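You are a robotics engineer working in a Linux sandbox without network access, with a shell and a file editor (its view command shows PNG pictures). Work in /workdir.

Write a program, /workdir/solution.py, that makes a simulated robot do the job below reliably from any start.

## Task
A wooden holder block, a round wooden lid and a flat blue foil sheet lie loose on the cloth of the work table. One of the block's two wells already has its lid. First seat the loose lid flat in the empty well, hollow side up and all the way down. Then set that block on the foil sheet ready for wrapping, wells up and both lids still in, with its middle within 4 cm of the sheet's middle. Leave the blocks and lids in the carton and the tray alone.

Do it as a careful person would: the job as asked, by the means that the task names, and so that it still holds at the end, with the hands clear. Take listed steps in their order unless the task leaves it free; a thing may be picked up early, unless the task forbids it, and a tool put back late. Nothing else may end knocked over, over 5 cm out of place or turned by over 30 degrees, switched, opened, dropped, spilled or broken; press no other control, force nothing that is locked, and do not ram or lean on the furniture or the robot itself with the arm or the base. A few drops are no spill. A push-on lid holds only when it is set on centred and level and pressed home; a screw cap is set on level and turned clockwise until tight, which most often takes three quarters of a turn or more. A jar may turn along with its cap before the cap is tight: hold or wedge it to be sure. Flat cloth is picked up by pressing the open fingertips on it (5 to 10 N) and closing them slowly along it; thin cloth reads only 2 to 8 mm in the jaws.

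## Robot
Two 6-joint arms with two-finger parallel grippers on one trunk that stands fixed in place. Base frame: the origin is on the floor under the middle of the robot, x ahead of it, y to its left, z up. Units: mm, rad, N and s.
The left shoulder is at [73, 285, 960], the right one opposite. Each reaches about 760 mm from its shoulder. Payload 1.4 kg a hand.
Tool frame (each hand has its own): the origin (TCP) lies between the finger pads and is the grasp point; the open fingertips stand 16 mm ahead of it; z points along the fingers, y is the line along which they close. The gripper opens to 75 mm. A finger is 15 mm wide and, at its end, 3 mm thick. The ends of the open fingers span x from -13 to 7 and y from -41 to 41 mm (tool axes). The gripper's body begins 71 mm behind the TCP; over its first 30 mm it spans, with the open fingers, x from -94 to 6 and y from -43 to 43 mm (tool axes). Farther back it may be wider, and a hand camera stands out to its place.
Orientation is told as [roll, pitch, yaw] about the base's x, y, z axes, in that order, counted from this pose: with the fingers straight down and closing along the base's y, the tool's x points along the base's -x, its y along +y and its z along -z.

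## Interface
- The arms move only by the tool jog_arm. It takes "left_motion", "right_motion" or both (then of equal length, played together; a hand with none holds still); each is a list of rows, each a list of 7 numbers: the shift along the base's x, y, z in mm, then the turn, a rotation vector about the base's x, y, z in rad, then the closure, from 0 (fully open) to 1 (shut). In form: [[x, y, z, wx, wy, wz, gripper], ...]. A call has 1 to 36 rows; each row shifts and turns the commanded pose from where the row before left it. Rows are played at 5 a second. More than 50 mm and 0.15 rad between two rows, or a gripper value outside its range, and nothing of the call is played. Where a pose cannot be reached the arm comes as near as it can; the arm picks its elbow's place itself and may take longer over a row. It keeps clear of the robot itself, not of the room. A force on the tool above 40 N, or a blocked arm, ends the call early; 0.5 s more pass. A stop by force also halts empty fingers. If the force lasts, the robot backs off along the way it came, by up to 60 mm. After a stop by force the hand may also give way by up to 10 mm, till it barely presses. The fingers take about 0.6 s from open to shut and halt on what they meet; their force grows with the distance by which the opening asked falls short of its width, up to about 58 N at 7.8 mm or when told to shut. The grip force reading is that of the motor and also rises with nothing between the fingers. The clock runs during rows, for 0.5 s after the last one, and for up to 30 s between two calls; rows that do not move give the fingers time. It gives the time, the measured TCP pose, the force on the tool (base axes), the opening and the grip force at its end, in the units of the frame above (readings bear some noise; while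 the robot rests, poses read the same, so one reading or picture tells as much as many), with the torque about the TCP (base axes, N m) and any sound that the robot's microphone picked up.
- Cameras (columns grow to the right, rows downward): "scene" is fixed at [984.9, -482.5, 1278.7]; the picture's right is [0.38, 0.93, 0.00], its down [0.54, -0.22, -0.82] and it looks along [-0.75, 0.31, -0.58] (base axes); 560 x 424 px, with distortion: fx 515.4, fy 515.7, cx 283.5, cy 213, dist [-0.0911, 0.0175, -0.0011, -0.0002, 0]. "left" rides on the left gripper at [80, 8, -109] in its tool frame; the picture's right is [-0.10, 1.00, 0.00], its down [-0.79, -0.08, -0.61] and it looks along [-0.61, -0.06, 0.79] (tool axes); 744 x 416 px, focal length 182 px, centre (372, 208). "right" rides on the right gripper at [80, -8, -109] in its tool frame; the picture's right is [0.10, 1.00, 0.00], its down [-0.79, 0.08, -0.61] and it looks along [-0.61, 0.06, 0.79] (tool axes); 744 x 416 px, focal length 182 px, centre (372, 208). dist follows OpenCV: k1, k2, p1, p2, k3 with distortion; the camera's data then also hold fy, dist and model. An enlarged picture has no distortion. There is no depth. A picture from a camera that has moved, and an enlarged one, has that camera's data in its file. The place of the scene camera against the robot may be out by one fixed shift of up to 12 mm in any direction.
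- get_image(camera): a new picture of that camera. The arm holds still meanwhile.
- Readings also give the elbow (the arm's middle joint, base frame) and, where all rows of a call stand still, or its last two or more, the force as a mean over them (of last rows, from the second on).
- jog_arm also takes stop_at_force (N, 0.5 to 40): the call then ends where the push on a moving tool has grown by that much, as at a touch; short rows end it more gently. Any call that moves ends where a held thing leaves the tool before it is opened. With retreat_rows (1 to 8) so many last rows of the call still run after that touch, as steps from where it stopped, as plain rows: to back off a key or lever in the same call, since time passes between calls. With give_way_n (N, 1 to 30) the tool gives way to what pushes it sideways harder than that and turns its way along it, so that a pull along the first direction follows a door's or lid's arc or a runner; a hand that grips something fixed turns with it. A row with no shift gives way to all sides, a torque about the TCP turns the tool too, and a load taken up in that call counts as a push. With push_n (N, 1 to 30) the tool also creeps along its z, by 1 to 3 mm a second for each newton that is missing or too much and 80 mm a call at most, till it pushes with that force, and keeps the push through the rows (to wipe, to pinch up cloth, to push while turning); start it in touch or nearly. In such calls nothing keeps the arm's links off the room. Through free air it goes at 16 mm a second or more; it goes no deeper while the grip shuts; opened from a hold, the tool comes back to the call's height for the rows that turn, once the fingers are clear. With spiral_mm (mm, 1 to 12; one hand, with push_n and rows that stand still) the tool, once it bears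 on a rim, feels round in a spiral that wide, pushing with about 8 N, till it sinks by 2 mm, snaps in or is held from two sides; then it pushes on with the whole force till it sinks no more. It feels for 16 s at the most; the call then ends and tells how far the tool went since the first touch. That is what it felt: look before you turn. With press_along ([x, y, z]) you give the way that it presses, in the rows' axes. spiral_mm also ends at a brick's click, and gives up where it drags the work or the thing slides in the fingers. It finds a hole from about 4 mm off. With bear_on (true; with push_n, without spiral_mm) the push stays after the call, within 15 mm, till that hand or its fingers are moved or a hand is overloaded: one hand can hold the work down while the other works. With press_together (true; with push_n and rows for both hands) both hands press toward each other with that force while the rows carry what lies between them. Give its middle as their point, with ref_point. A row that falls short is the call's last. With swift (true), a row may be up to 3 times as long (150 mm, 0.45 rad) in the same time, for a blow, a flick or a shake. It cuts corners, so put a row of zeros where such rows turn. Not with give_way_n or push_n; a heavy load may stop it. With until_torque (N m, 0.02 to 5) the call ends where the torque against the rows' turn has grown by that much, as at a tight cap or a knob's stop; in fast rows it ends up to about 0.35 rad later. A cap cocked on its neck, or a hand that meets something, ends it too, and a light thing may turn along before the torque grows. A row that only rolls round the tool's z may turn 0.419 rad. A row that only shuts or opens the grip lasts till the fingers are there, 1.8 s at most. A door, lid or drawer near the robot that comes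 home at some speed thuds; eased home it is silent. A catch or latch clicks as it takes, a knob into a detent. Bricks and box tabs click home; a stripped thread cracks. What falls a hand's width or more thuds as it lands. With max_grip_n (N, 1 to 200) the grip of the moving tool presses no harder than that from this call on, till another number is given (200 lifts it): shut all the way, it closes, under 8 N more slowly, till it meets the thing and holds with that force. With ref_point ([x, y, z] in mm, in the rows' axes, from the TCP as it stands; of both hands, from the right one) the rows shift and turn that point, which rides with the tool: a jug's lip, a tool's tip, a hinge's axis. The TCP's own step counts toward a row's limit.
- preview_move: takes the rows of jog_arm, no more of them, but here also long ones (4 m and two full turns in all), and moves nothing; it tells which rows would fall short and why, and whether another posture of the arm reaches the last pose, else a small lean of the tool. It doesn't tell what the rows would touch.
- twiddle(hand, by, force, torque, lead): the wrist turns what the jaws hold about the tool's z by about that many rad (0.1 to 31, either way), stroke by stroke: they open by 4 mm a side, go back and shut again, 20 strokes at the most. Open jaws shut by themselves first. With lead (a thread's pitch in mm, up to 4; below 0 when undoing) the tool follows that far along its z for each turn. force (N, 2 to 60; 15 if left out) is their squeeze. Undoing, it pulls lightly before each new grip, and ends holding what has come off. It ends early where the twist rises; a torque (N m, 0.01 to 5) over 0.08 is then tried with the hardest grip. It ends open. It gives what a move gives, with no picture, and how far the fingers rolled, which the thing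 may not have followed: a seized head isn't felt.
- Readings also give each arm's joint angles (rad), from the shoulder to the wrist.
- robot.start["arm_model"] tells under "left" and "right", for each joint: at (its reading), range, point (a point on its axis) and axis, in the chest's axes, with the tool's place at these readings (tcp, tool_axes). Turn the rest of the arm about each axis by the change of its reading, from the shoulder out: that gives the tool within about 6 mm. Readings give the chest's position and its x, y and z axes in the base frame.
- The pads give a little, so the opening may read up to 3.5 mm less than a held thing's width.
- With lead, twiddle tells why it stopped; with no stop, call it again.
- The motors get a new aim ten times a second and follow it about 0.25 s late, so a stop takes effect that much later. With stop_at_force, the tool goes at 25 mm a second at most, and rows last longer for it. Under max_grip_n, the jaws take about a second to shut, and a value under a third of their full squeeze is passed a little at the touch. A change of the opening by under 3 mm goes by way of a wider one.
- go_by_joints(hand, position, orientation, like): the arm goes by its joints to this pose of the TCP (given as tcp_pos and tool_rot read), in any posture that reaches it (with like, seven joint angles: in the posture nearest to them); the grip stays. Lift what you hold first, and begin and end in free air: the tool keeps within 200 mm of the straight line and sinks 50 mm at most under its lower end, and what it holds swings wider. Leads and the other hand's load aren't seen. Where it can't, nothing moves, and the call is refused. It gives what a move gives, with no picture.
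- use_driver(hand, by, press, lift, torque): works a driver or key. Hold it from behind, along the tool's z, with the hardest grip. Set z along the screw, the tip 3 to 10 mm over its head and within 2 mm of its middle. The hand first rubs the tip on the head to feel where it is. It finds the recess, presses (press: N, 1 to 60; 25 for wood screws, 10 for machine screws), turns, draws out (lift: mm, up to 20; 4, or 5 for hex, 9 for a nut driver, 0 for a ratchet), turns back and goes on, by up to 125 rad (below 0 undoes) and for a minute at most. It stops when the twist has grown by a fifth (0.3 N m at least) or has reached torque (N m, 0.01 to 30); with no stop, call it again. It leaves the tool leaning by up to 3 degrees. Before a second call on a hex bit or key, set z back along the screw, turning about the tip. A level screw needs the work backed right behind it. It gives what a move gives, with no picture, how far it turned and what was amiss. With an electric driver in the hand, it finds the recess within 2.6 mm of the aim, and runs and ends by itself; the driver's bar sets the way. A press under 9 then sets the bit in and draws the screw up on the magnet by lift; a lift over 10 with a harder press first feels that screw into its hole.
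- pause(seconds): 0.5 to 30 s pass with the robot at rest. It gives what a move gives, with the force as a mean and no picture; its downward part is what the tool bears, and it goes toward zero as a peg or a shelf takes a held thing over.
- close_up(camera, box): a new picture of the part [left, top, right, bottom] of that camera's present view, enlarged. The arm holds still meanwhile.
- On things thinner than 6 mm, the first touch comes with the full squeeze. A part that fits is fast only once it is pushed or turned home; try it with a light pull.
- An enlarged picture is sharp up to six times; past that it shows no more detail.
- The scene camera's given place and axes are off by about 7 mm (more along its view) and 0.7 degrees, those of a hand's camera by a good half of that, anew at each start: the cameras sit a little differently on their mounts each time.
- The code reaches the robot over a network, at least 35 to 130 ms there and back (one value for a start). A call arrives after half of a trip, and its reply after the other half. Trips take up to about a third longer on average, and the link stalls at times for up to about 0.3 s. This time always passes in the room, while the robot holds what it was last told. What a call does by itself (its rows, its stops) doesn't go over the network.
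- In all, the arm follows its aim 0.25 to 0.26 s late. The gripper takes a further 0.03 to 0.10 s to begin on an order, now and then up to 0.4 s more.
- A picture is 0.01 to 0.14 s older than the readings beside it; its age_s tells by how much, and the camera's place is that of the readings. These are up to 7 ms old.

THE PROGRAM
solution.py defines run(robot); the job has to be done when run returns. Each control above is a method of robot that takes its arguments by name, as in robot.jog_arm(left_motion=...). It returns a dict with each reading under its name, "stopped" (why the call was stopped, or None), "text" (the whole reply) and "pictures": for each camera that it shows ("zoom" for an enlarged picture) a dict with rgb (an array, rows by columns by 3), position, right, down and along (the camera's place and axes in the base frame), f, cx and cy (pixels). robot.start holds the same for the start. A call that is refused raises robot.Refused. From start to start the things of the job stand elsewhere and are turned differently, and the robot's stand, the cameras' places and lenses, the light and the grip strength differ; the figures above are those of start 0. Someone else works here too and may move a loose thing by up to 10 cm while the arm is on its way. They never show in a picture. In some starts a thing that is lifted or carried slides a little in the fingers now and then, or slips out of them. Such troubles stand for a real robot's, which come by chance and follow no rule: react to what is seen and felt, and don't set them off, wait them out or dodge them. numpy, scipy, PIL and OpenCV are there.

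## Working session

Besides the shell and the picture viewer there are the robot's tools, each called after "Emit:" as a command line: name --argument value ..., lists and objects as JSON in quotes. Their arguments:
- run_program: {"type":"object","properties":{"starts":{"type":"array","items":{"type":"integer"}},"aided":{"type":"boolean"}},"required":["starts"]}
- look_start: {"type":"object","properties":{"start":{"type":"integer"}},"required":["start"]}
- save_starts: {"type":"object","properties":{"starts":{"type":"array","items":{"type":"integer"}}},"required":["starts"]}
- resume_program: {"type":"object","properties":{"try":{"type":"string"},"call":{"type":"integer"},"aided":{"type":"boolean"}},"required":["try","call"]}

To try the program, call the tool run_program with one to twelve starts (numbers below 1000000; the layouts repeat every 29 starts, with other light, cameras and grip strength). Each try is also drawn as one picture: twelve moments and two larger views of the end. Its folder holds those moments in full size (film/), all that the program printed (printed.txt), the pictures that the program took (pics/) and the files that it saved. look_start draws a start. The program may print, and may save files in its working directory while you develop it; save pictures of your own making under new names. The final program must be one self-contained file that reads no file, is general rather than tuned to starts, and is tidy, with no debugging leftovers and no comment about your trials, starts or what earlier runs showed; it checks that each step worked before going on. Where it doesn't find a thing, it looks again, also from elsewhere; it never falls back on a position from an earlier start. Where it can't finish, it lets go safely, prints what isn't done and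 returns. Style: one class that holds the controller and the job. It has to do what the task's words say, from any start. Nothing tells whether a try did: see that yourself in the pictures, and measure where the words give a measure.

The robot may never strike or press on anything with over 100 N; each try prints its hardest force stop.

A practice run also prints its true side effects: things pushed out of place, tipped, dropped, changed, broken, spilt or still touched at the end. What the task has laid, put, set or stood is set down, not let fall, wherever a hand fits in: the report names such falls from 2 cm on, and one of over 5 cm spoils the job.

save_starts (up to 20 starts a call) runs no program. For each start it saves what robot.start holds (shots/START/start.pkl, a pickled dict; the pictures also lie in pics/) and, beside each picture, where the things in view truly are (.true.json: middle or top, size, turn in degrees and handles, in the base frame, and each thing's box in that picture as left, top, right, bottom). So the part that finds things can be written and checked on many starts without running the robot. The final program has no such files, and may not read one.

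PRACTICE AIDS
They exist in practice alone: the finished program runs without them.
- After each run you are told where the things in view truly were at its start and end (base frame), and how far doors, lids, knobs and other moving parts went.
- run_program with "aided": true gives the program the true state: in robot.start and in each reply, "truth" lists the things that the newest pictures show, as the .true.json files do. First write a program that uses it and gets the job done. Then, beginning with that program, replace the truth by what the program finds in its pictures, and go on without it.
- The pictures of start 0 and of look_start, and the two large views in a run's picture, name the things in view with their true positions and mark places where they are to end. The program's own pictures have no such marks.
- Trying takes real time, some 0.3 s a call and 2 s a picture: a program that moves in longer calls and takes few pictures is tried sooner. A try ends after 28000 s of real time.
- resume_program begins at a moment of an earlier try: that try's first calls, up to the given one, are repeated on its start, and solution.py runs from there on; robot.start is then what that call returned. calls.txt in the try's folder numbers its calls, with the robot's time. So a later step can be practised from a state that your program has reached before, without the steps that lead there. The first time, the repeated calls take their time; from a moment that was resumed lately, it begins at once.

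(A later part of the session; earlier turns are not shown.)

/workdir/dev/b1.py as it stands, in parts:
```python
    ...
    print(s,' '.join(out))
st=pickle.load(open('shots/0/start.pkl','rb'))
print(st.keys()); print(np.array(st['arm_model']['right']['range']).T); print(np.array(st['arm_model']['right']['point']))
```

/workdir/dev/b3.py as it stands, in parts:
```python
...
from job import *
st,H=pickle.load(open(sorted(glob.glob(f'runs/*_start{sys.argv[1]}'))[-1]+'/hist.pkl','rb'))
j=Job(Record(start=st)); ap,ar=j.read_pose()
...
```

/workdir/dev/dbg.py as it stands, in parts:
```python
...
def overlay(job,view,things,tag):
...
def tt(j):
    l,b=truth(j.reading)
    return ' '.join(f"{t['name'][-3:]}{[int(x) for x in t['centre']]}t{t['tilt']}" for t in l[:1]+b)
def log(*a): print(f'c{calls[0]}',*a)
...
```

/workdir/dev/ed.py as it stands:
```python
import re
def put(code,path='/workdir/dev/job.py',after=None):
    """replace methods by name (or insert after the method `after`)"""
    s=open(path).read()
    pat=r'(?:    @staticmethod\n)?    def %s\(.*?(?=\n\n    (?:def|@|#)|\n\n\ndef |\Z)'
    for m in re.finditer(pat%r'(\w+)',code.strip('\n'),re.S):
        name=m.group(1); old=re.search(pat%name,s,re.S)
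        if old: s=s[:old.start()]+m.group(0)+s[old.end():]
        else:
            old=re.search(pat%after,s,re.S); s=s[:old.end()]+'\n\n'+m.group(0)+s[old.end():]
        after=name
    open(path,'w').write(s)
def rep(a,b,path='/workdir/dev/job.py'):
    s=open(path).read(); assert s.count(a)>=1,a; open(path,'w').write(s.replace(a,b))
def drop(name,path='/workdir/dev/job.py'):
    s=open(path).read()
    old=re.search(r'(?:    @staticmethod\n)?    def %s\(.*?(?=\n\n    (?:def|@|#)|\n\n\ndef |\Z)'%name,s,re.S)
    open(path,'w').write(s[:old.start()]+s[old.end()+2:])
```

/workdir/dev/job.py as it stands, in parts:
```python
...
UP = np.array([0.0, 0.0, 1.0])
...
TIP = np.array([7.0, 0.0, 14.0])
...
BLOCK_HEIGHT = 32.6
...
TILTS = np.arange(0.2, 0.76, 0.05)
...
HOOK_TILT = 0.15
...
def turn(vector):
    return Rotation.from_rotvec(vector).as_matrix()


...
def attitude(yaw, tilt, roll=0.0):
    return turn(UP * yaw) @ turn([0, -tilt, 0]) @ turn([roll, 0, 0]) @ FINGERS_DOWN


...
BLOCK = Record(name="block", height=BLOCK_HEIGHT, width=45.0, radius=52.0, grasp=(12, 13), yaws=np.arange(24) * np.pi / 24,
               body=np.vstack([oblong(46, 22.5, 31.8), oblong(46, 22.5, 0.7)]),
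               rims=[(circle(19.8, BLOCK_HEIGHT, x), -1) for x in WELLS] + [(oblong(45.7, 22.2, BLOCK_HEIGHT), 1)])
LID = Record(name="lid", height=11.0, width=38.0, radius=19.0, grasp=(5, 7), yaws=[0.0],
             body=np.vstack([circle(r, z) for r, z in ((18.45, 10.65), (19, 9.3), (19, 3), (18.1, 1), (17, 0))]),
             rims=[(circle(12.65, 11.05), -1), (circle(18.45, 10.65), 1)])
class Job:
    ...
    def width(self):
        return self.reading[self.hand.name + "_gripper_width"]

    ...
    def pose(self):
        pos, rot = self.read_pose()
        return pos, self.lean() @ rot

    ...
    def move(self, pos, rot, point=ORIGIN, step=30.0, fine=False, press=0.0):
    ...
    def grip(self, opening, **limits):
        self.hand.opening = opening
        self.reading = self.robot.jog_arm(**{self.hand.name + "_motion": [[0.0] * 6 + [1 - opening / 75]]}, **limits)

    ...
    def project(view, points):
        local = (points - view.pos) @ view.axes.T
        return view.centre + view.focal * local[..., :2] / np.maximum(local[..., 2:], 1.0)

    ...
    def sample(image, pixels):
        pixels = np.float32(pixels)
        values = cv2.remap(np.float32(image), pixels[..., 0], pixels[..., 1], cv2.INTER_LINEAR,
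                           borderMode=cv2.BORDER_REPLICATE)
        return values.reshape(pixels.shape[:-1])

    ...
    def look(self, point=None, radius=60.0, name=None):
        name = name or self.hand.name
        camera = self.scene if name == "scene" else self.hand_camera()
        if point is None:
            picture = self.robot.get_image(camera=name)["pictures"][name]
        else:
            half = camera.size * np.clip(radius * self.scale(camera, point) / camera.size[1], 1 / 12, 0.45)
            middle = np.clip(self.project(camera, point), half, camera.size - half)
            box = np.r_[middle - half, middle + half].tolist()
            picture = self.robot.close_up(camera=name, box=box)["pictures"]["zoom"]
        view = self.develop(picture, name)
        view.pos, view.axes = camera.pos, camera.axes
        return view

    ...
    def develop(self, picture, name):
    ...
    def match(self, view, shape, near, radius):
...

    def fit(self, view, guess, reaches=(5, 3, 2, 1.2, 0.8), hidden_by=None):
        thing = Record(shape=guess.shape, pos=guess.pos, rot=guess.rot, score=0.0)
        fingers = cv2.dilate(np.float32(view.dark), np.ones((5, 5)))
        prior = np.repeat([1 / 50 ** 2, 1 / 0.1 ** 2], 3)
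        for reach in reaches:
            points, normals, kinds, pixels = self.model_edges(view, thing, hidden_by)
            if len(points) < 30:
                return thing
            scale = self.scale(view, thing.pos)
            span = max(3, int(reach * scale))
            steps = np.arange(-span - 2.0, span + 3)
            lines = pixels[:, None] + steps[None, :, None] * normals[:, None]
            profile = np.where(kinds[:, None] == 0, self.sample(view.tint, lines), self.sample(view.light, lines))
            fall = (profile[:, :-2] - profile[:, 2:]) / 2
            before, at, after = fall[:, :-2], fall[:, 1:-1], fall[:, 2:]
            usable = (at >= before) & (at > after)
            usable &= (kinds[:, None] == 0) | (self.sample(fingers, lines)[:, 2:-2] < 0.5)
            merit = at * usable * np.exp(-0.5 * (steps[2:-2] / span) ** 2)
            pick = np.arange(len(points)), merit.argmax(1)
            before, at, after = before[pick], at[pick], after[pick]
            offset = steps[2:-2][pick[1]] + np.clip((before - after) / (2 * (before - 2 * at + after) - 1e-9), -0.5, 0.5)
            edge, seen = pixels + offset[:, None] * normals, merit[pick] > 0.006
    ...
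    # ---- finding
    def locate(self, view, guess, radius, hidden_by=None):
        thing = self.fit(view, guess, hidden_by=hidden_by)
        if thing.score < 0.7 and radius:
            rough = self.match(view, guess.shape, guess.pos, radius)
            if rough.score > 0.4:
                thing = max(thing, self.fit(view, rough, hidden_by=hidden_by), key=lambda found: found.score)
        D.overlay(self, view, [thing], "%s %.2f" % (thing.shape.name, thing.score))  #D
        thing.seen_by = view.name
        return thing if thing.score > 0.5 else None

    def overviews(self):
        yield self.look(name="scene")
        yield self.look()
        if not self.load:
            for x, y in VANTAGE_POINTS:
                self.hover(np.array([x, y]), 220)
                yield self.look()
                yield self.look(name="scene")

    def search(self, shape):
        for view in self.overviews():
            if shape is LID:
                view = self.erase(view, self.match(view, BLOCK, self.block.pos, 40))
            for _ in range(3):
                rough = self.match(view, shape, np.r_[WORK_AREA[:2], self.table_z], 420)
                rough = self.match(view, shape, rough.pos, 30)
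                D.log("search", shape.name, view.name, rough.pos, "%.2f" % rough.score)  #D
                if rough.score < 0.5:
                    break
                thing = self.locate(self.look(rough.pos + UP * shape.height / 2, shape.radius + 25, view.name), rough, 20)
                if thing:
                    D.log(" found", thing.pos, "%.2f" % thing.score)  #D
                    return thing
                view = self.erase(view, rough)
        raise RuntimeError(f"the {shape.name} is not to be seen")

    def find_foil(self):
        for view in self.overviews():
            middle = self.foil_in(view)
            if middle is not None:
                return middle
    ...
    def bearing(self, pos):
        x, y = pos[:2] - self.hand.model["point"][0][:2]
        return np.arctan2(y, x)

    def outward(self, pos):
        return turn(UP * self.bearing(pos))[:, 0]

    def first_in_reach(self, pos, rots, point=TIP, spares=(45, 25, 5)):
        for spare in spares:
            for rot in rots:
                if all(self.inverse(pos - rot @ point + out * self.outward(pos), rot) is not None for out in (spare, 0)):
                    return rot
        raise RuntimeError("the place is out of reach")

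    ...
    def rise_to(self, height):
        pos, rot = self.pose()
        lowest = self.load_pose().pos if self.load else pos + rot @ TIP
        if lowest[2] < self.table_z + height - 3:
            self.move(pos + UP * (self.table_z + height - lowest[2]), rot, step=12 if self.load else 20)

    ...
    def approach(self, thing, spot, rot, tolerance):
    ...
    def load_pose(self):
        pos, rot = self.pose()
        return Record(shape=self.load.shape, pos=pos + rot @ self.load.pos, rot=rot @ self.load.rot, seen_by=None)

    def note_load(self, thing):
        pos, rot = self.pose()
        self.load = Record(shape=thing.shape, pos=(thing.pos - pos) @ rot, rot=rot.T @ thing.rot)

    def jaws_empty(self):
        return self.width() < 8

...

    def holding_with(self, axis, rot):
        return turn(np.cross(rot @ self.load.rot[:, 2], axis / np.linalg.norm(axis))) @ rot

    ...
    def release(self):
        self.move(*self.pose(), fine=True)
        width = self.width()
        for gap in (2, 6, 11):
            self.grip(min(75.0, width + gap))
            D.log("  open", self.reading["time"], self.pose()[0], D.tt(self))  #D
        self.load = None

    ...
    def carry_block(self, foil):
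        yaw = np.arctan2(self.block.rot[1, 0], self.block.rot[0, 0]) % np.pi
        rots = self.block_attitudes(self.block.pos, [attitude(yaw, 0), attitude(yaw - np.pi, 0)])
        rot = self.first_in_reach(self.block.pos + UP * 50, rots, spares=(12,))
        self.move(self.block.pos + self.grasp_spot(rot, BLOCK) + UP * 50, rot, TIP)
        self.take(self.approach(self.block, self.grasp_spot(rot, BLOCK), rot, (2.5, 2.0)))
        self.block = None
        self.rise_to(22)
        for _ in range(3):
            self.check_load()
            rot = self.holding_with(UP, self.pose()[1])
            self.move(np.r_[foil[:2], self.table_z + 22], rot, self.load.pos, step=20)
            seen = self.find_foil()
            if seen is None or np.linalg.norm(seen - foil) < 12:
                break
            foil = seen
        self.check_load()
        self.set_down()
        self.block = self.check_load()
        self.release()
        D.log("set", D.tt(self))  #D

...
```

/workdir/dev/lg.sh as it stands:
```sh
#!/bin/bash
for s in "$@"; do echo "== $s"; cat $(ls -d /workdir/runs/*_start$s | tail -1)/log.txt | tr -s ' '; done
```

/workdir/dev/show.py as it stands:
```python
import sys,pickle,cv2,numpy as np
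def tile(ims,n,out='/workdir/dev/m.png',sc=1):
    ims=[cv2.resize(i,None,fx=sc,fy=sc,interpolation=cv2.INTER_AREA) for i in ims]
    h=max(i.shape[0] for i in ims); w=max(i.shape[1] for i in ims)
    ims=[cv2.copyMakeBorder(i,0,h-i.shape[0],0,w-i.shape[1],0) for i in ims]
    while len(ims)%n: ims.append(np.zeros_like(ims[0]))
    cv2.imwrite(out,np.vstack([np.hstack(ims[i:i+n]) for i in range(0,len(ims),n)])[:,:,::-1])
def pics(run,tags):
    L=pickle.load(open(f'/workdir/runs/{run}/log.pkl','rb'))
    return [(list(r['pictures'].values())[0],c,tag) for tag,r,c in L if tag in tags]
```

View /workdir/dev/m.png

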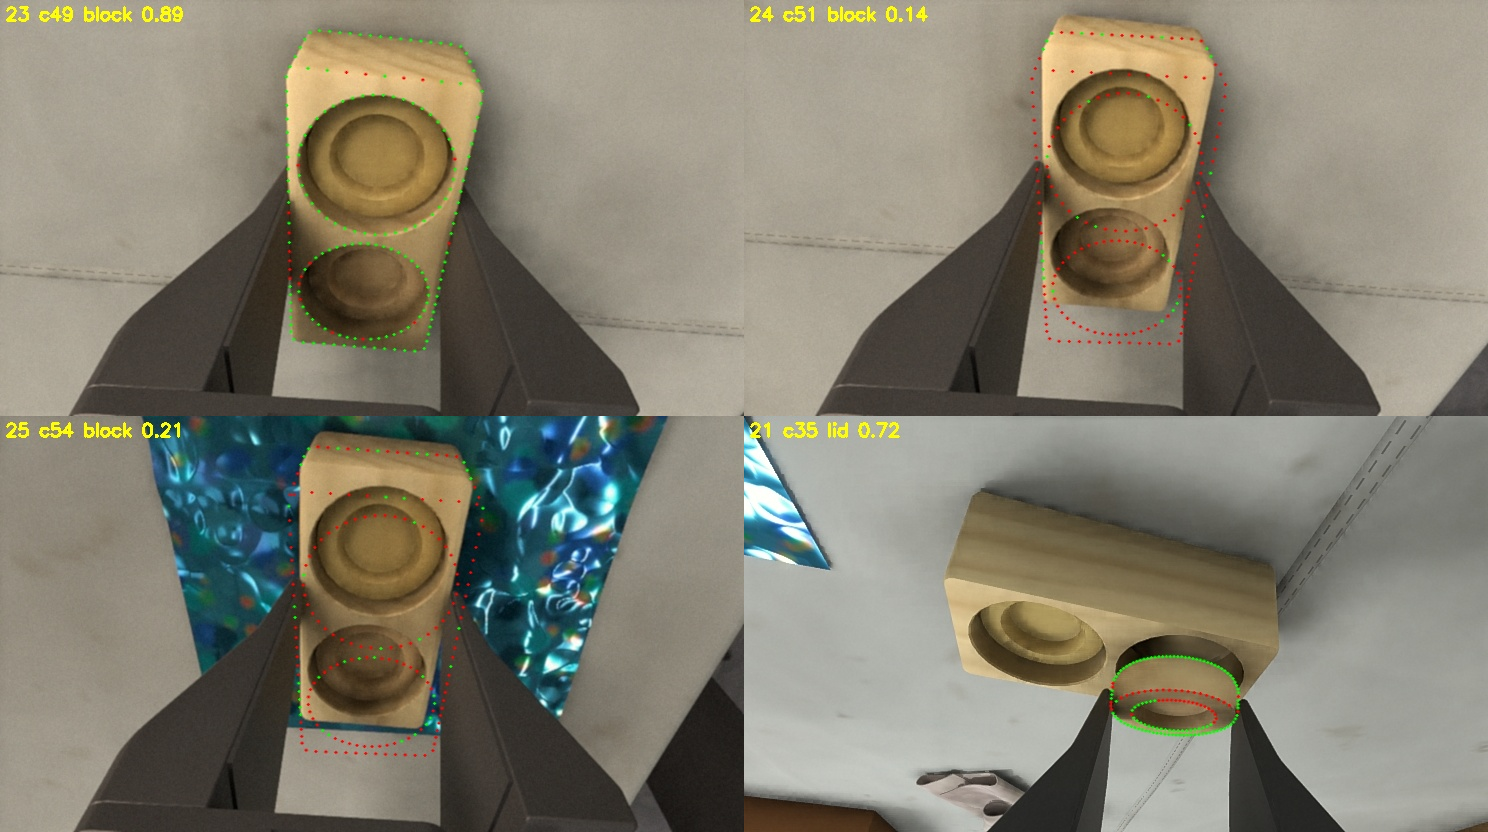

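```bash
cd /workdir && PYTHONPATH=dev python3 - <<'E'
from ed import *
rep('def fit(self, view, guess, reaches=(5, 3, 2, 1.2, 0.8), hidden_by=None):','def fit(self, view, guess, hidden_by=None, coarse=False):')
rep('        for reach in reaches:\n','        for reach in (9, 5, 3, 2, 1.2, 0.8) if coarse else (4, 3, 2, 1.2, 0.8):\n')
rep('''            profile = np.where(kinds[:, None] == 0, self.sample(view.tint, lines), self.sample(view.light, lines))
''','''            if reach > 4:
                profile = (kinds[:, None] == 0) * self.sample(view.wood, lines)
            else:
                profile = np.where(kinds[:, None] == 0, self.sample(view.tint, lines), self.sample(view.light, lines))
''')
put('''
    def locate(self, view, guess, radius, hidden_by=None):
        thing = self.fit(view, guess, hidden_by)
        if thing.score < 0.75:
            rough = self.match(view, guess.shape, np.r_[guess.pos[:2], self.table_z], radius)
            if rough.score > 0.4:
                thing = max(thing, self.fit(view, rough, hidden_by, coarse=True), key=lambda found: found.score)
        D.overlay(self, view, [thing], "%s %.2f" % (thing.shape.name, thing.score))  #D
        return thing if thing.score > 0.55 else None

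    def track(self, thing, radius=15.0):
        view = self.look(thing.pos + UP * thing.shape.height / 2, thing.shape.radius + radius)
        found = self.locate(view, thing, radius, self.load and self.load_pose())
        if thing.shape is BLOCK:
            self.block = found
        if not found:
            raise RuntimeError(f"the {thing.shape.name} is no longer where it was seen")
        if thing.shape is BLOCK:
            self.table_z = found.pos[2]
        return found

    def check_load(self):
        load = self.load_pose()
        if self.jaws_empty():
            raise RuntimeError(f"the {load.shape.name} is not in the fingers")
        view = self.look(load.pos + UP * load.shape.height / 2, load.shape.radius + 12)
        seen = self.fit(view, load)
        if seen.score < 0.6:
            seen = self.fit(view, self.fit(view, load, coarse=True), coarse=True)
        D.overlay(self, view, [seen], "load %.2f" % seen.score)  #D
        if seen.score < 0.55:
            raise RuntimeError(f"the {load.shape.name} sits badly in the fingers")
        self.note_load(seen)
        D.log("  load", self.load.pos, np.degrees(seen.rot[:2, 2]), "%.2f" % seen.score, self.width())  #D
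        if np.linalg.norm(seen.pos - load.pos) > 8 or seen.rot[:, 2] @ load.rot[:, 2] < np.cos(0.2):
            raise RuntimeError(f"the {load.shape.name} has slid in the fingers")

    def creep(self, pos, rot, point):
        for _ in range(4):
            self.move(pos, rot, point, step=3, fine=True)
            at, facing = self.pose()
            if np.linalg.norm(pos - at - facing @ point) < 1.3:
                return

    def insert_lid(self, well):
        spot, ahead = well - self.block.pos, self.outward(well)
        rot = attitude(self.bearing(well), np.arccos(-self.pose()[1][2, 2]))
        self.move(well + UP * 11, self.holding_with(UP + HOOK_TILT * ahead, rot), self.load.pos, step=20)
        if D.JAM and D.JAM.pop():  #D
            off = D.offset(self); self.approach(self.block, spot + off, self.holding_with(UP, rot), (1.0, 1.2)); self.release(); D.log("dropped", off, D.tt(self)); return  #D
        for _ in range(6):
            self.check_load()
            rot = self.holding_with(UP + HOOK_TILT * ahead, rot)
            well = spot + self.approach(self.block, spot - 2.5 * ahead + 4.5 * UP, rot, (1.5, 1.5)).pos
            self.creep(well - 2.5 * ahead + 0.7 * UP, rot, self.load.pos)
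            for height, press in ((-0.5, 0.1), (-4, 0.7)):
                D.log("  hook", (self.load_pose().pos - well) @ turn(UP * self.bearing(well)), D.tt(self))  #D
                self.move(well + 2 * ahead + height * UP, rot, self.load.pos, step=3, fine=True, press=press)
            well = spot + self.track(self.block).pos
            D.log(" in", (self.load_pose().pos - well) @ turn(UP * self.bearing(well)), np.degrees(self.block.rot[:2, 2]), D.tt(self))  #D
            if self.load_pose().pos[2] < well[2] - 2.5:
                break
            self.rise_to(BLOCK_HEIGHT + 8)
        self.release()
        D.log("released", D.tt(self))  #D

    def press_lid(self, lid):
        slope = lid.rot[:, 2] * [1, 1, 0]
        spot = lid.pos + lid.rot @ (UP * LID.height - 15 * slope / max(np.linalg.norm(slope), 0.2)) - self.block.pos
        rot = self.easy_attitude(self.block.pos + spot)
        self.grip(0, max_grip_n=10)
        target = spot + self.approach(self.block, spot + UP * 7, rot, (1.2, 2.0)).pos
        for press in (0.5, 1.5, 3, 5, 7, 9):
            pos, facing = self.pose()
            target[2] = (pos + facing @ TIP)[2] - 4
            if target[2] < self.table_z + BLOCK_HEIGHT - 4:
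                break
            self.move(target, rot, TIP, step=3, press=press)
            D.log("  press", press, self.pose()[0] + self.pose()[1] @ TIP - self.block.pos - spot, self.reading["right_force"], D.tt(self))  #D
''',after='holding_with')
put('''
    def easy_attitude(self, pos):
        return self.first_in_reach(pos, [attitude(self.bearing(pos), tilt) for tilt in TILTS])

    def hover(self, place, height):
        pos = np.r_[place[:2], self.table_z + height]
        self.move(pos, self.easy_attitude(pos), TIP)
''',after='first_in_reach')
rep('thing = Record(shape=guess.shape, pos=guess.pos, rot=guess.rot, score=0.0)','thing = Record(shape=guess.shape, pos=guess.pos, rot=guess.rot, score=0.0, seen_by=view.name)')
rep('        self.block = self.check_load()\n','        self.block = self.load_pose()\n')
E
cat >> dev/dbg.py <<'E'
import os
START=int(os.getcwd().split('start')[-1]) if 'start' in os.getcwd() else 0
JAM=[1] if os.path.exists('/workdir/dev/JAM') else []
def offset(j):
    lo,hi,z=map(float,open('/workdir/dev/JAM').read().split())
    g=np.random.default_rng(START); a=g.uniform(0,6.3); r=g.uniform(lo,hi)
    return np.array([r*np.cos(a),r*np.sin(a),z])
E
echo "2 9 2" > dev/JAM; cp dev/job.py solution.py
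```

```text
(no output)
```

Emit:
run_program --starts '[0,1,3,4,5,8,9,10]' --aided true

```text
start 0: the program ran to its end; ended at 71 s after 72 calls; force stops 0; side effects: none; picture: runs/017_start0/film.png
truly, at the start (base frame, mm): round wooden lid middle [518.0, -120.0, 725.0], turned -68.0 degrees; block top [565.0, -229.0, 735.0], turned -90.0 degrees; wooden holder block middle [565.0, -250.0, 736.0], turned -90.0 degrees; foil wrapping sheet middle [515.0, -440.0, 721.0], its own corners [[430.0, -355.0, 720.0], [441.0, -531.0, 722.0], [599.0, -525.0, 720.0], [590.0, -346.0, 720.0]], 100% lying open; round wooden lid middle [565.0, -272.0, 740.0], turned -90.0 degrees
truly, at the end (base frame, mm): round wooden lid middle [512.0, -413.0, 741.0], turned -80.0 degrees; block top [512.0, -413.0, 735.0], turned -90.0 degrees; wooden holder block middle [512.0, -435.0, 737.0], turned -90.0 degrees; foil wrapping sheet middle [517.0, -442.0, 721.0], its own corners [[437.0, -352.0, 720.0], [438.0, -530.0, 721.0], [597.0, -531.0, 720.0], [596.0, -351.0, 720.0]], 100% lying open; round wooden lid middle [512.0, -456.0, 741.0], turned -90.0 degrees
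truly, parts that move: tape roll turns from 0 (shut) to 360 (open) degrees: 0 at the start, 0 to 0 on the way, 0 at the end; gift box lid turns from 0 (shut) to 100 (open) degrees: -0 at the start, -0 to -0 on the way, -0 at the end
Done calls 72 t 70.8

start 1: the program ran to its end; ended at 89 s after 92 calls; force stops 0; side effects: none; picture: runs/017_start1/film.png
truly, at the start (base frame, mm): round wooden lid middle [444.0, -108.0, 725.0], turned 3.0 degrees; block top [515.0, -229.0, 735.0], turned -90.0 degrees; wooden holder block middle [515.0, -250.0, 736.0], turned -90.0 degrees; foil wrapping sheet middle [465.0, -440.0, 721.0], its own corners [[380.0, -355.0, 720.0], [391.0, -531.0, 722.0], [549.0, -525.0, 720.0], [540.0, -346.0, 720.0]], 100% lying open; long unfinished wooden box middle [695.0, 450.0, 749.0], turned -90.0 degrees; round wooden lid middle [515.0, -272.0, 740.0], turned -90.0 degrees; wooden holder block middle [685.0, 225.0, 741.0], turned -82.0 degrees; foil wrapping sheet middle [460.0, 700.0, 721.0], its own corners [[388.0, 795.0, 721.0], [374.0, 616.0, 720.0], [534.0, 605.0, 720.0], [545.0, 783.0, 721.0]], 100% lying open; square unfinished wooden box middle [778.0, 408.0, 806.0], turned -90.0 degrees; low unfinished wooden box middle [774.0, 508.0, 806.0], turned -90.0 degrees; wooden holder block middle [783.0, 311.0, 741.0], turned -178.0 degrees; wooden holder block middle [774.0, 265.0, 741.0], turned -179.0 degrees
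truly, at the end (base frame, mm): round wooden lid middle [474.0, -410.0, 741.0], turned -13.0 degrees; block top [474.0, -411.0, 735.0], turned -90.0 degrees; wooden holder block middle [474.0, -432.0, 737.0], turned -90.0 degrees; foil wrapping sheet middle [465.0, -440.0, 721.0], its own corners [[380.0, -355.0, 720.0], [391.0, -532.0, 721.0], [550.0, -525.0, 720.0], [540.0, -346.0, 720.0]], 100% lying open; round wooden lid middle [474.0, -453.0, 741.0], turned -90.0 degrees; tape strip middle [636.0, -535.0, 786.0], turned -91.0 degrees
truly, parts that move: tape roll turns from 0 (shut) to 360 (open) degrees: 0 at the start, 0 to 0 on the way, 0 at the end; gift box lid turns from 0 (shut) to 100 (open) degrees: -0 at the start, -0 to -0 on the way, -0 at the end; near storage box clip turns from 0 (shut) to 70 (open) degrees: 0 at the start, 0 to 0 on the way, 0 at the end
Done calls 92 t 89.4

start 3: the program ran to its end; ended at 73 s after 77 calls; force stops 0; side effects: none; picture: runs/017_start3/film.png
truly, at the start (base frame, mm): round wooden lid middle [548.0, -64.0, 725.0], turned -22.0 degrees; block top [515.0, -229.0, 735.0], turned -90.0 degrees; wooden holder block middle [515.0, -250.0, 736.0], turned -90.0 degrees; foil wrapping sheet middle [465.0, -440.0, 721.0], its own corners [[380.0, -355.0, 720.0], [391.0, -531.0, 722.0], [549.0, -525.0, 720.0], [540.0, -346.0, 720.0]], 100% lying open; round wooden lid middle [515.0, -272.0, 740.0], turned -90.0 degrees; tape strip middle [636.0, -535.0, 786.0], turned -91.0 degrees; tape strip middle [635.0, -586.0, 786.0], turned -91.0 degrees; tape roll middle [710.0, -562.0, 782.0], turned to 0.0 degrees (shut 0.0, open 360.0); foil wrapping sheet middle [460.0, 700.0, 721.0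], its own corners [[388.0, 795.0, 721.0], [375.0, 616.0, 720.0], [534.0, 605.0, 720.0], [545.0, 783.0, 721.0]], 100% lying open
truly, at the end (base frame, mm): round wooden lid middle [471.0, -417.0, 741.0], turned -31.0 degrees; block top [472.0, -417.0, 735.0], turned -88.0 degrees; wooden holder block middle [473.0, -439.0, 737.0], turned -88.0 degrees; foil wrapping sheet middle [468.0, -440.0, 721.0], its own corners [[384.0, -355.0, 720.0], [394.0, -533.0, 721.0], [553.0, -526.0, 720.0], [543.0, -346.0, 720.0]], 100% lying open; round wooden lid middle [473.0, -460.0, 741.0], turned -93.0 degrees; tape strip middle [636.0, -535.0, 786.0], turned -91.0 degrees
truly, parts that move: tape roll turns from 0 (shut) to 360 (open) degrees: 0 at the start, 0 to 0 on the way, 0 at the end; gift box lid turns from 0 (shut) to 100 (open) degrees: -0 at the start, -0 to -0 on the way, -0 at the end
Done calls 77 t 72.9

start 4: the program ran to its end; ended at 118 s after 114 calls; force stops 0; side effects: none; picture: runs/017_start4/film.png
truly, at the start (base frame, mm): round wooden lid middle [587.0, -125.0, 725.0], turned -35.0 degrees; block top [565.0, -229.0, 735.0], turned -90.0 degrees; wooden holder block middle [565.0, -250.0, 736.0], turned -90.0 degrees; foil wrapping sheet middle [515.0, -440.0, 721.0], its own corners [[430.0, -355.0, 720.0], [441.0, -531.0, 722.0], [599.0, -525.0, 720.0], [590.0, -346.0, 720.0]], 100% lying open; round wooden lid middle [565.0, -272.0, 740.0], turned -90.0 degrees
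truly, at the end (base frame, mm): round wooden lid middle [518.0, -412.0, 741.0], turned -41.0 degrees; block top [518.0, -412.0, 735.0], turned -88.0 degrees; wooden holder block middle [519.0, -433.0, 737.0], turned -88.0 degrees; foil wrapping sheet middle [515.0, -440.0, 721.0], its own corners [[430.0, -355.0, 720.0], [441.0, -532.0, 721.0], [600.0, -525.0, 720.0], [590.0, -346.0, 720.0]], 100% lying open; round wooden lid middle [519.0, -454.0, 741.0], turned -88.0 degrees
truly, parts that move: tape roll turns from 0 (shut) to 360 (open) degrees: 0 at the start, 0 to 0 on the way, 0 at the end; gift box lid turns from 0 (shut) to 100 (open) degrees: -0 at the start, -0 to -0 on the way, -0 at the end; near storage box clip turns from 0 (shut) to 70 (open) degrees: 0 at the start, 0 to 0 on the way, 0 at the end
Done calls 114 t 118.2

start 5: the program ran to its end; ended at 75 s after 75 calls; force stops 0; side effects: none; picture: runs/017_start5/film.png
truly, at the start (base frame, mm): round wooden lid middle [448.0, -63.0, 725.0], turned -159.0 degrees; block top [515.0, -279.0, 735.0], turned -90.0 degrees; wooden holder block middle [515.0, -300.0, 736.0], turned -90.0 degrees; foil wrapping sheet middle [465.0, -490.0, 721.0], its own corners [[380.0, -405.0, 720.0], [391.0, -581.0, 722.0], [549.0, -575.0, 720.0], [540.0, -396.0, 720.0]], 100% lying open; long unfinished wooden box middle [695.0, 400.0, 749.0], turned -90.0 degrees; foil wrapping sheet middle [460.0, 650.0, 721.0], its own corners [[388.0, 745.0, 721.0], [374.0, 566.0, 720.0], [534.0, 555.0, 720.0], [545.0, 733.0, 721.0]], 100% lying open; round wooden lid middle [515.0, -322.0, 740.0], turned -90.0 degrees; wooden holder block middle [685.0, 175.0, 741.0], turned -82.0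 degrees; square unfinished wooden box middle [778.0, 358.0, 806.0], turned -90.0 degrees; low unfinished wooden box middle [774.0, 458.0, 806.0], turned -90.0 degrees; square unfinished wooden box middle [778.0, 358.0, 751.0], turned -90.0 degrees; low unfinished wooden box middle [774.0, 458.0, 751.0], turned -90.0 degrees; wooden holder block middle [783.0, 261.0, 741.0], turned -178.0 degrees; wooden holder block middle [774.0, 215.0, 741.0], turned -179.0 degrees
truly, at the end (base frame, mm): round wooden lid middle [465.0, -472.0, 741.0], turned 169.0 degrees; block top [465.0, -472.0, 735.0], turned -91.0 degrees; wooden holder block middle [465.0, -494.0, 737.0], turned -91.0 degrees; foil wrapping sheet middle [465.0, -490.0, 721.0], its own corners [[380.0, -405.0, 720.0], [391.0, -582.0, 721.0], [550.0, -575.0, 720.0], [540.0, -396.0, 720.0]], 100% lying open; round wooden lid middle [464.0, -515.0, 741.0], turned -92.0 degrees; foil wrapping sheet middle [460.0, 650.0, 721.0], its own corners [[388.0, 745.0, 721.0], [374.0, 566.0, 720.0], [534.0, 555.0, 720.0], [545.0, 733.0, 721.0]], 100% lying open
truly, parts that move: tape roll turns from 0 (shut) to 360 (open) degrees: 0 at the start, 0 to 0 on the way, 0 at the end; gift box lid turns from 0 (shut) to 100 (open) degrees: -0 at the start, -0 to -0 on the way, -0 at the end; near storage box clip turns from 0 (shut) to 70 (open) degrees: 0 at the start, 0 to 0 on the way, 0 at the end
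Done calls 75 t 75.3

start 8: the program ran to its end; ended at 179 s after 189 calls; force stops 0; side effects: none; picture: runs/017_start8/film.png
truly, at the start (base frame, mm): round wooden lid middle [498.0, 25.0, 725.0], turned 145.0 degrees; block top [565.0, -179.0, 735.0], turned -90.0 degrees; wooden holder block middle [565.0, -200.0, 736.0], turned -90.0 degrees; foil wrapping sheet middle [515.0, -390.0, 721.0], its own corners [[430.0, -305.0, 720.0], [441.0, -481.0, 722.0], [599.0, -475.0, 720.0], [590.0, -296.0, 720.0]], 100% lying open; round wooden lid middle [565.0, -222.0, 740.0], turned -90.0 degrees; foil wrapping sheet middle [510.0, 750.0, 721.0], its own corners [[438.0, 845.0, 721.0], [425.0, 666.0, 720.0], [584.0, 655.0, 720.0], [595.0, 833.0, 721.0]], 100% lying open
truly, at the end (base frame, mm): round wooden lid middle [562.0, -170.0, 758.0], turned 121.0 degrees; block top [565.0, -179.0, 735.0], turned -90.0 degrees; wooden holder block middle [565.0, -200.0, 736.0], turned -90.0 degrees; foil wrapping sheet middle [515.0, -390.0, 721.0], its own corners [[430.0, -305.0, 720.0], [441.0, -481.0, 722.0], [599.0, -475.0, 720.0], [590.0, -296.0, 720.0]], 100% lying open; round wooden lid middle [565.0, -222.0, 740.0], turned -90.0 degrees
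truly, parts that move: tape roll turns from 0 (shut) to 360 (open) degrees: 0 at the start, 0 to 0 on the way, 0 at the end; gift box lid turns from 0 (shut) to 100 (open) degrees: -0 at the start, -0 to -0 on the way, -0 at the end
Setback: the lid is not to be seen|Setback: the lid is not to be seen|Setback: the lid is not to be seen|Setback: the lid is not to be seen|Setback: the lid is not to be seen|Setback: the lid is not to be seen|Setback: the lid is not to be seen|Setback: the lid is not to be seen|Setback: the lid is not to be seen|NOT DONE calls 189 t 179.4

start 9: the program ran to its end; ended at 163 s after 147 calls; force stops 0; side effects: none; picture: runs/017_start9/film.png
truly, at the start (base frame, mm): round wooden lid middle [438.0, -213.0, 725.0], turned 82.0 degrees; block top [515.0, -229.0, 735.0], turned -90.0 degrees; wooden holder block middle [515.0, -250.0, 736.0], turned -90.0 degrees; foil wrapping sheet middle [465.0, -440.0, 721.0], its own corners [[380.0, -355.0, 720.0], [391.0, -531.0, 722.0], [549.0, -525.0, 720.0], [540.0, -346.0, 720.0]], 100% lying open; round wooden lid middle [515.0, -272.0, 740.0], turned -90.0 degrees; tape strip middle [636.0, -535.0, 786.0], turned -91.0 degrees; tape strip middle [635.0, -586.0, 786.0], turned -91.0 degrees; tape roll middle [710.0, -562.0, 782.0], turned to 0.0 degrees (shut 0.0, open 360.0)
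truly, at the end (base frame, mm): round wooden lid middle [438.0, -213.0, 725.0], turned 82.0 degrees; block top [511.0, -231.0, 735.0], turned -96.0 degrees; wooden holder block middle [508.0, -252.0, 736.0], turned -96.0 degrees; foil wrapping sheet middle [465.0, -440.0, 721.0], its own corners [[380.0, -355.0, 720.0], [391.0, -531.0, 722.0], [549.0, -525.0, 720.0], [540.0, -346.0, 720.0]], 100% lying open; round wooden lid middle [507.0, -273.0, 740.0], turned -95.0 degrees; tape strip middle [636.0, -535.0, 786.0], turned -91.0 degrees
truly, parts that move: tape roll turns from 0 (shut) to 360 (open) degrees: 0 at the start, 0 to 0 on the way, 0 at the end
NOT DONE calls 147 t 163.4

start 10: the program ran to its end; ended at 115 s after 110 calls; force stops 0; side effects: none; picture: runs/017_start10/film.png
truly, at the start (base frame, mm): round wooden lid middle [474.0, -51.0, 725.0], turned -149.0 degrees; block top [515.0, -179.0, 735.0], turned -90.0 degrees; wooden holder block middle [515.0, -200.0, 736.0], turned -90.0 degrees; foil wrapping sheet middle [465.0, -390.0, 721.0], its own corners [[380.0, -305.0, 720.0], [391.0, -481.0, 722.0], [549.0, -475.0, 720.0], [540.0, -296.0, 720.0]], 100% lying open; round wooden lid middle [515.0, -222.0, 740.0], turned -90.0 degrees; wooden holder block middle [685.0, 275.0, 741.0], turned -82.0 degrees; foil wrapping sheet middle [460.0, 750.0, 721.0], its own corners [[388.0, 845.0, 721.0], [375.0, 666.0, 720.0], [534.0, 655.0, 720.0], [545.0, 833.0, 721.0]], 100% lying open; low unfinished wooden box middle [774.0, 558.0, 806.0], turned -90.0 degrees; tape roll middle [710.0, -512.0, 782.0], turned to 0.0 degrees (shut 0.0, open 360.0)
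truly, at the end (base frame, mm): round wooden lid middle [463.0, -359.0, 741.0], turned -166.0 degrees; block top [463.0, -360.0, 735.0], turned -78.0 degrees; wooden holder block middle [468.0, -381.0, 737.0], turned -78.0 degrees; foil wrapping sheet middle [465.0, -391.0, 721.0], its own corners [[381.0, -305.0, 720.0], [390.0, -483.0, 721.0], [550.0, -476.0, 720.0], [540.0, -297.0, 720.0]], 100% lying open; round wooden lid middle [473.0, -402.0, 741.0], turned -78.0 degrees
truly, parts that move: tape roll turns from 0 (shut) to 360 (open) degrees: 0 at the start, 0 to 0 on the way, 0 at the end; gift box lid turns from 0 (shut) to 100 (open) degrees: -0 at the start, -0 to -0 on the way, -0 at the end; near storage box clip turns from 0 (shut) to 70 (open) degrees: 0 at the start, 0 to 0 on the way, 0 at the end
Done calls 110 t 115.2
```

```bash
cd /workdir && dev/lg.sh 0 1 3 4 5 8 9 10 | grep -E "==|dropped|press|Setback|lid\?.* 0\.[4-7][0-9]$" | cut -c1-130 | awk '/==/{n=0} n++<22'
```

```text
== 0
c37 dropped [-2.5 -3. 2. ] lid[565, -229, 740]t0 ock[565, -250, 736]t0
c42 lid? [21.1 -0.4 19.5 0. 0. ] 0.78
== 1
c39 dropped [-8.6 -0.7 2. ] lid[505, -230, 758]t4 ock[515, -250, 736]t0
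c53 press 0.5 [-1.7 1. 2.5] [0.0, -0.4, 1.8] lid[515, -228, 740]t0 ock[515, -250, 736]t0
c54 press 1.5 [-1.5 -0.2 -1.1] [-3.9, -0.6, 2.5] lid[515, -228, 740]t0 ock[515, -250, 736]t0
== 3
c9 lid? [ 21.1 0.4 34.5 17.1 -22.8] 0.42
c39 dropped [3.1 1.9 2. ] lid[515, -228, 740]t0 ock[515, -250, 736]t0
c44 lid? [21.1 -0.4 18.5 0. 5.7] 0.69
c44 lid? [-21.9 -0.4 19.5 0. 0. ] 0.79
== 4
c9 lid? [21.1 0.4 36.5 17.1 5.7] 0.47
c9 lid? [-21.9 -0.4 19.5 0. 0. ] 0.75
c45 dropped [ 5.3 -1.9 2. ] lid[565, -229, 750]t33 ock[565, -250, 736]t0
c50 lid? [ 21.1 -0.4 27.5 -17.1 28.5] 0.66
c50 lid? [-21.9 -0.4 19.5 0. 0. ] 0.79
c57 press 0.5 [-0.2 -1.5 2.9] [-1.3, 0.6, 1.7] lid[565, -229, 749]t25 ock[565, -250, 736]t0
c58 press 1.5 [ 1.7 1.3 -2.5] [-5.7, -1.2, 2.0] lid[565, -229, 748]t16 ock[565, -250, 736]t0
c59 press 3 [ 2.1 0.6 -10.1] [-2.3, -0.2, 3.4] lid[565, -228, 745]t16 ock[565, -250, 736]t0
c64 lid? [21.1 -0.4 23.5 17.1 5.7] 0.58
c75 press 0.5 [-0.3 0.8 2.4] [0.3, 0.6, 2.0] lid[564, -229, 745]t15 ock[564, -250, 736]t0
c76 press 1.5 [-2.1 0.6 -5.1] [-0.5, 1.2, 1.9] lid[565, -229, 740]t0 ock[564, -250, 736]t0
c81 lid? [21.1 -0.4 19.5 5.7 0. ] 0.65
c81 lid? [-21.9 -0.4 19.5 0. 0. ] 0.76
c110 lid? [-21.1 -0.4 18.5 0. -5.7] 0.78
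== 5
c37 dropped [ 2.7 -7.2 2. ] lid[515, -279, 740]t0 ock[515, -301, 736]t0
== 8
c45 dropped [-4.2 7.9 2. ] lid[562, -170, 758]t5 ock[565, -200, 736]t0
c50 lid? [ 21.1 -0.4 30.5 -34.2 -28.5] 0.45
Setback: the lid is not to be seen
c65 lid? [ 21.1 -0.4 29.5 -17.1 -28.5] 0.43
Setback: the lid is not to be seen
c81 lid? [ 21.1 -0.4 30.5 -34.2 -28.5] 0.46
Setback: the lid is not to be seen
c96 lid? [ 21.1 -0.4 29.5 -17.1 -28.5] 0.45
Setback: the lid is not to be seen
c112 lid? [ 21.1 -0.4 31.5 -34.2 -28.5] 0.43
Setback: the lid is not to be seen
c127 lid? [ 21.1 -0.4 30.5 -22.8 -28.5] 0.44
Setback: the lid is not to be seen
c143 lid? [ 21.1 0.4 31.5 -22.8 -22.8] 0.43
Setback: the lid is not to be seen
c159 lid? [ 21.1 -0.4 29.5 -17.1 -28.5] 0.43
Setback: the lid is not to be seen
c175 lid? [ 21.1 -0.4 29.5 -17.1 -28.5] 0.44
Setback: the lid is not to be seen
== 9
c20 press 0.5 [-0.6 -0.3 1.6] [-5.7, -1.0, 1.2] lid[438, -213, 725]t0 ock[515, -250, 736]t0
c32 press 0.5 [-1.1 -0.5 2.8] [-0.4, 0.8, 1.9] lid[438, -213, 725]t0 ock[514, -250, 736]t0
c113 press 0.5 [-1.8 0.5 3.6] [-0.3, 1.1, 1.4] lid[438, -213, 725]t0 ock[513, -251, 736]t0
== 10
c35 dropped [ 3.3 -0.9 2. ] lid[515, -179, 749]t28 ock[515, -200, 736]t0
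c40 lid? [ 21.1 0.4 26.5 -11.4 5.7] 0.71
c55 press 0.5 [-0.4 -1.2 1.1] [5.2, 1.2, -0.8] lid[505, -177, 748]t26 ock[507, -199, 736]t0
c56 press 1.5 [-1.1 -0.4 -1.1] [-2.0, -1.7, 3.9] lid[504, -177, 748]t26 ock[507, -199, 736]t0
c57 press 3 [-0.5 -2.2 -1.6] [-2.4, -1.4, 6.9] lid[504, -177, 748]t25 ock[507, -199, 736]t0
c58 press 5 [-1.2 -0.2 -2.3] [-3.9, -0.7, 8.3] lid[504, -177, 748]t25 ock[507, -198, 736]t0
c59 press 7 [-0.7 -2.4 -2.7] [2.5, 1.4, 11.1] lid[504, -177, 748]t25 ock[507, -198, 736]t0
c71 press 0.5 [-1.8 -1.9 2.8] [-4.7, -0.6, 1.7] lid[495, -177, 748]t21 ock[499, -198, 736]t0
c72 press 1.5 [-1.3 0.7 -1.8] [0.9, 0.0, 2.8] lid[495, -177, 745]t14 ock[499, -198, 736]t0
c73 press 3 [-1.8 -1.1 -5.9] [-7.1, -1.6, 4.3] lid[495, -177, 740]t0 ock[500, -198, 736]t0
c78 lid? [21.1 -0.4 17.5 5.7 5.7] 0.77
```

```bash
cd /workdir && ls runs/017_start4/pics | grep png | head -12 | tr '\n' ' '; grep -cE "close_up|get_image" runs/017_start4/calls.txt; ls runs/017_start4/pics | grep -c png; cat runs/017_start4/pics/$(ls runs/017_start4/pics | grep zoom.json | sed -n 4p) | head -c 600; echo; cat > dev/b4.py <<'E'
import sys,pickle,glob,re,json,os; sys.path.insert(0,'dev')
from job import *
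def picture(run,call):
    calls=[l.split() for l in open(run+'/calls.txt') if l[0].isdigit()]
    idx=[int(c[0]) for c in calls if c[-1] in('close_up','get_image')]
    files=[f for f in sorted(glob.glob(run+'/pics/*.png')) if '/000_' not in f]
    f=files[idx.index(call)]; p=json.load(open(f[:-4]+'.json')); p=p.get('camera',p) if isinstance(p.get('camera'),dict) else p
    p['rgb']=cv2.imread(f)[:,:,::-1].copy(); return p
if __name__=='__main__':
  out=pickle.load(open('dev/wells.pkl','rb')) if os.path.exists('dev/wells.pkl') else []
  have={o[0] for o in out}
  for run in sorted(glob.glob('runs/*')):
    if run in have or int(run[5:8])<16 or not os.path.exists(run+'/hist.pkl'): continue
    st,H=pickle.load(open(run+'/hist.pkl','rb')); j=Job(Record(start=st)); n=0
    for l in open(run+'/log.txt'):
        m=re.match(r'c(\d+) block \[(.*?)\]',l)
        if not m: continue
        n+=1
        if n>5: break
        p=picture(run,int(m[1])); v=j.develop(p,'right'); pos=np.array(m[2].split(),float)
        B=max((j.fit(v,j.fit(v,j.match(v,BLOCK,pos+UP*dz,30),coarse=True)) for dz in (0,-8,8)),key=lambda t:t.score)
        out.append((run,int(m[1]),p,j.white['right'],B.pos,B.rot,B.score,l.split('] ')[-1].strip() if 'ock[' in l else ''))
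  pickle.dump(out,open('dev/wells.pkl','wb')); print(len(out),min(o[6] for o in out))
E
python3 dev/b4.py
```

```text
000_left.png 000_right.png 000_scene.png 003_scene.png 004_zoom.png 006_zoom.png 009_zoom.png 010_zoom.png 011_scene.png 012_zoom.png 014_zoom.png 016_zoom.png 48
51
{"position": [445.0, -277.4, 904.9], "right": [-0.1687, 0.9854, -0.0238], "down": [0.6058, 0.1228, 0.7861], "along": [0.7775, 0.1182, -0.6178], "f": 962.7, "cx": 303.7, "cy": 422.8, "age_s": 0.119}
48 0.7340425531914894
```

```bash
cd /workdir && cat > dev/b5.py <<'E'
import sys,pickle; sys.path.insert(0,'dev')
from job import *
from show import tile
W=pickle.load(open('dev/wells.pkl','rb')); j=Job(Record(start=pickle.load(open('shots/0/start.pkl','rb'))))
ims=[]
for i,(run,c,p,white,pos,rot,sc,t) in enumerate(W):
    if i<int(sys.argv[1]): continue
    j.white['right']=white; v=j.develop(p,'right')
    o=np.arange(-32,32,.36); P=pos+np.stack(np.broadcast_arrays(21.5+o,-o[:,None],32.6),-1)@rot.T
    px=np.float32(j.project(v,P)); im=cv2.remap(p['rgb'],px[...,0],px[...,1],cv2.INTER_LINEAR)
    cv2.putText(im,f'{i} s{run.split("start")[1]} c{c}',(2,12),0,.45,(0,0,255),1); ims.append(im)
tile(ims,8)
E
python3 dev/b5.py 0
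```

```text
(no output)
```

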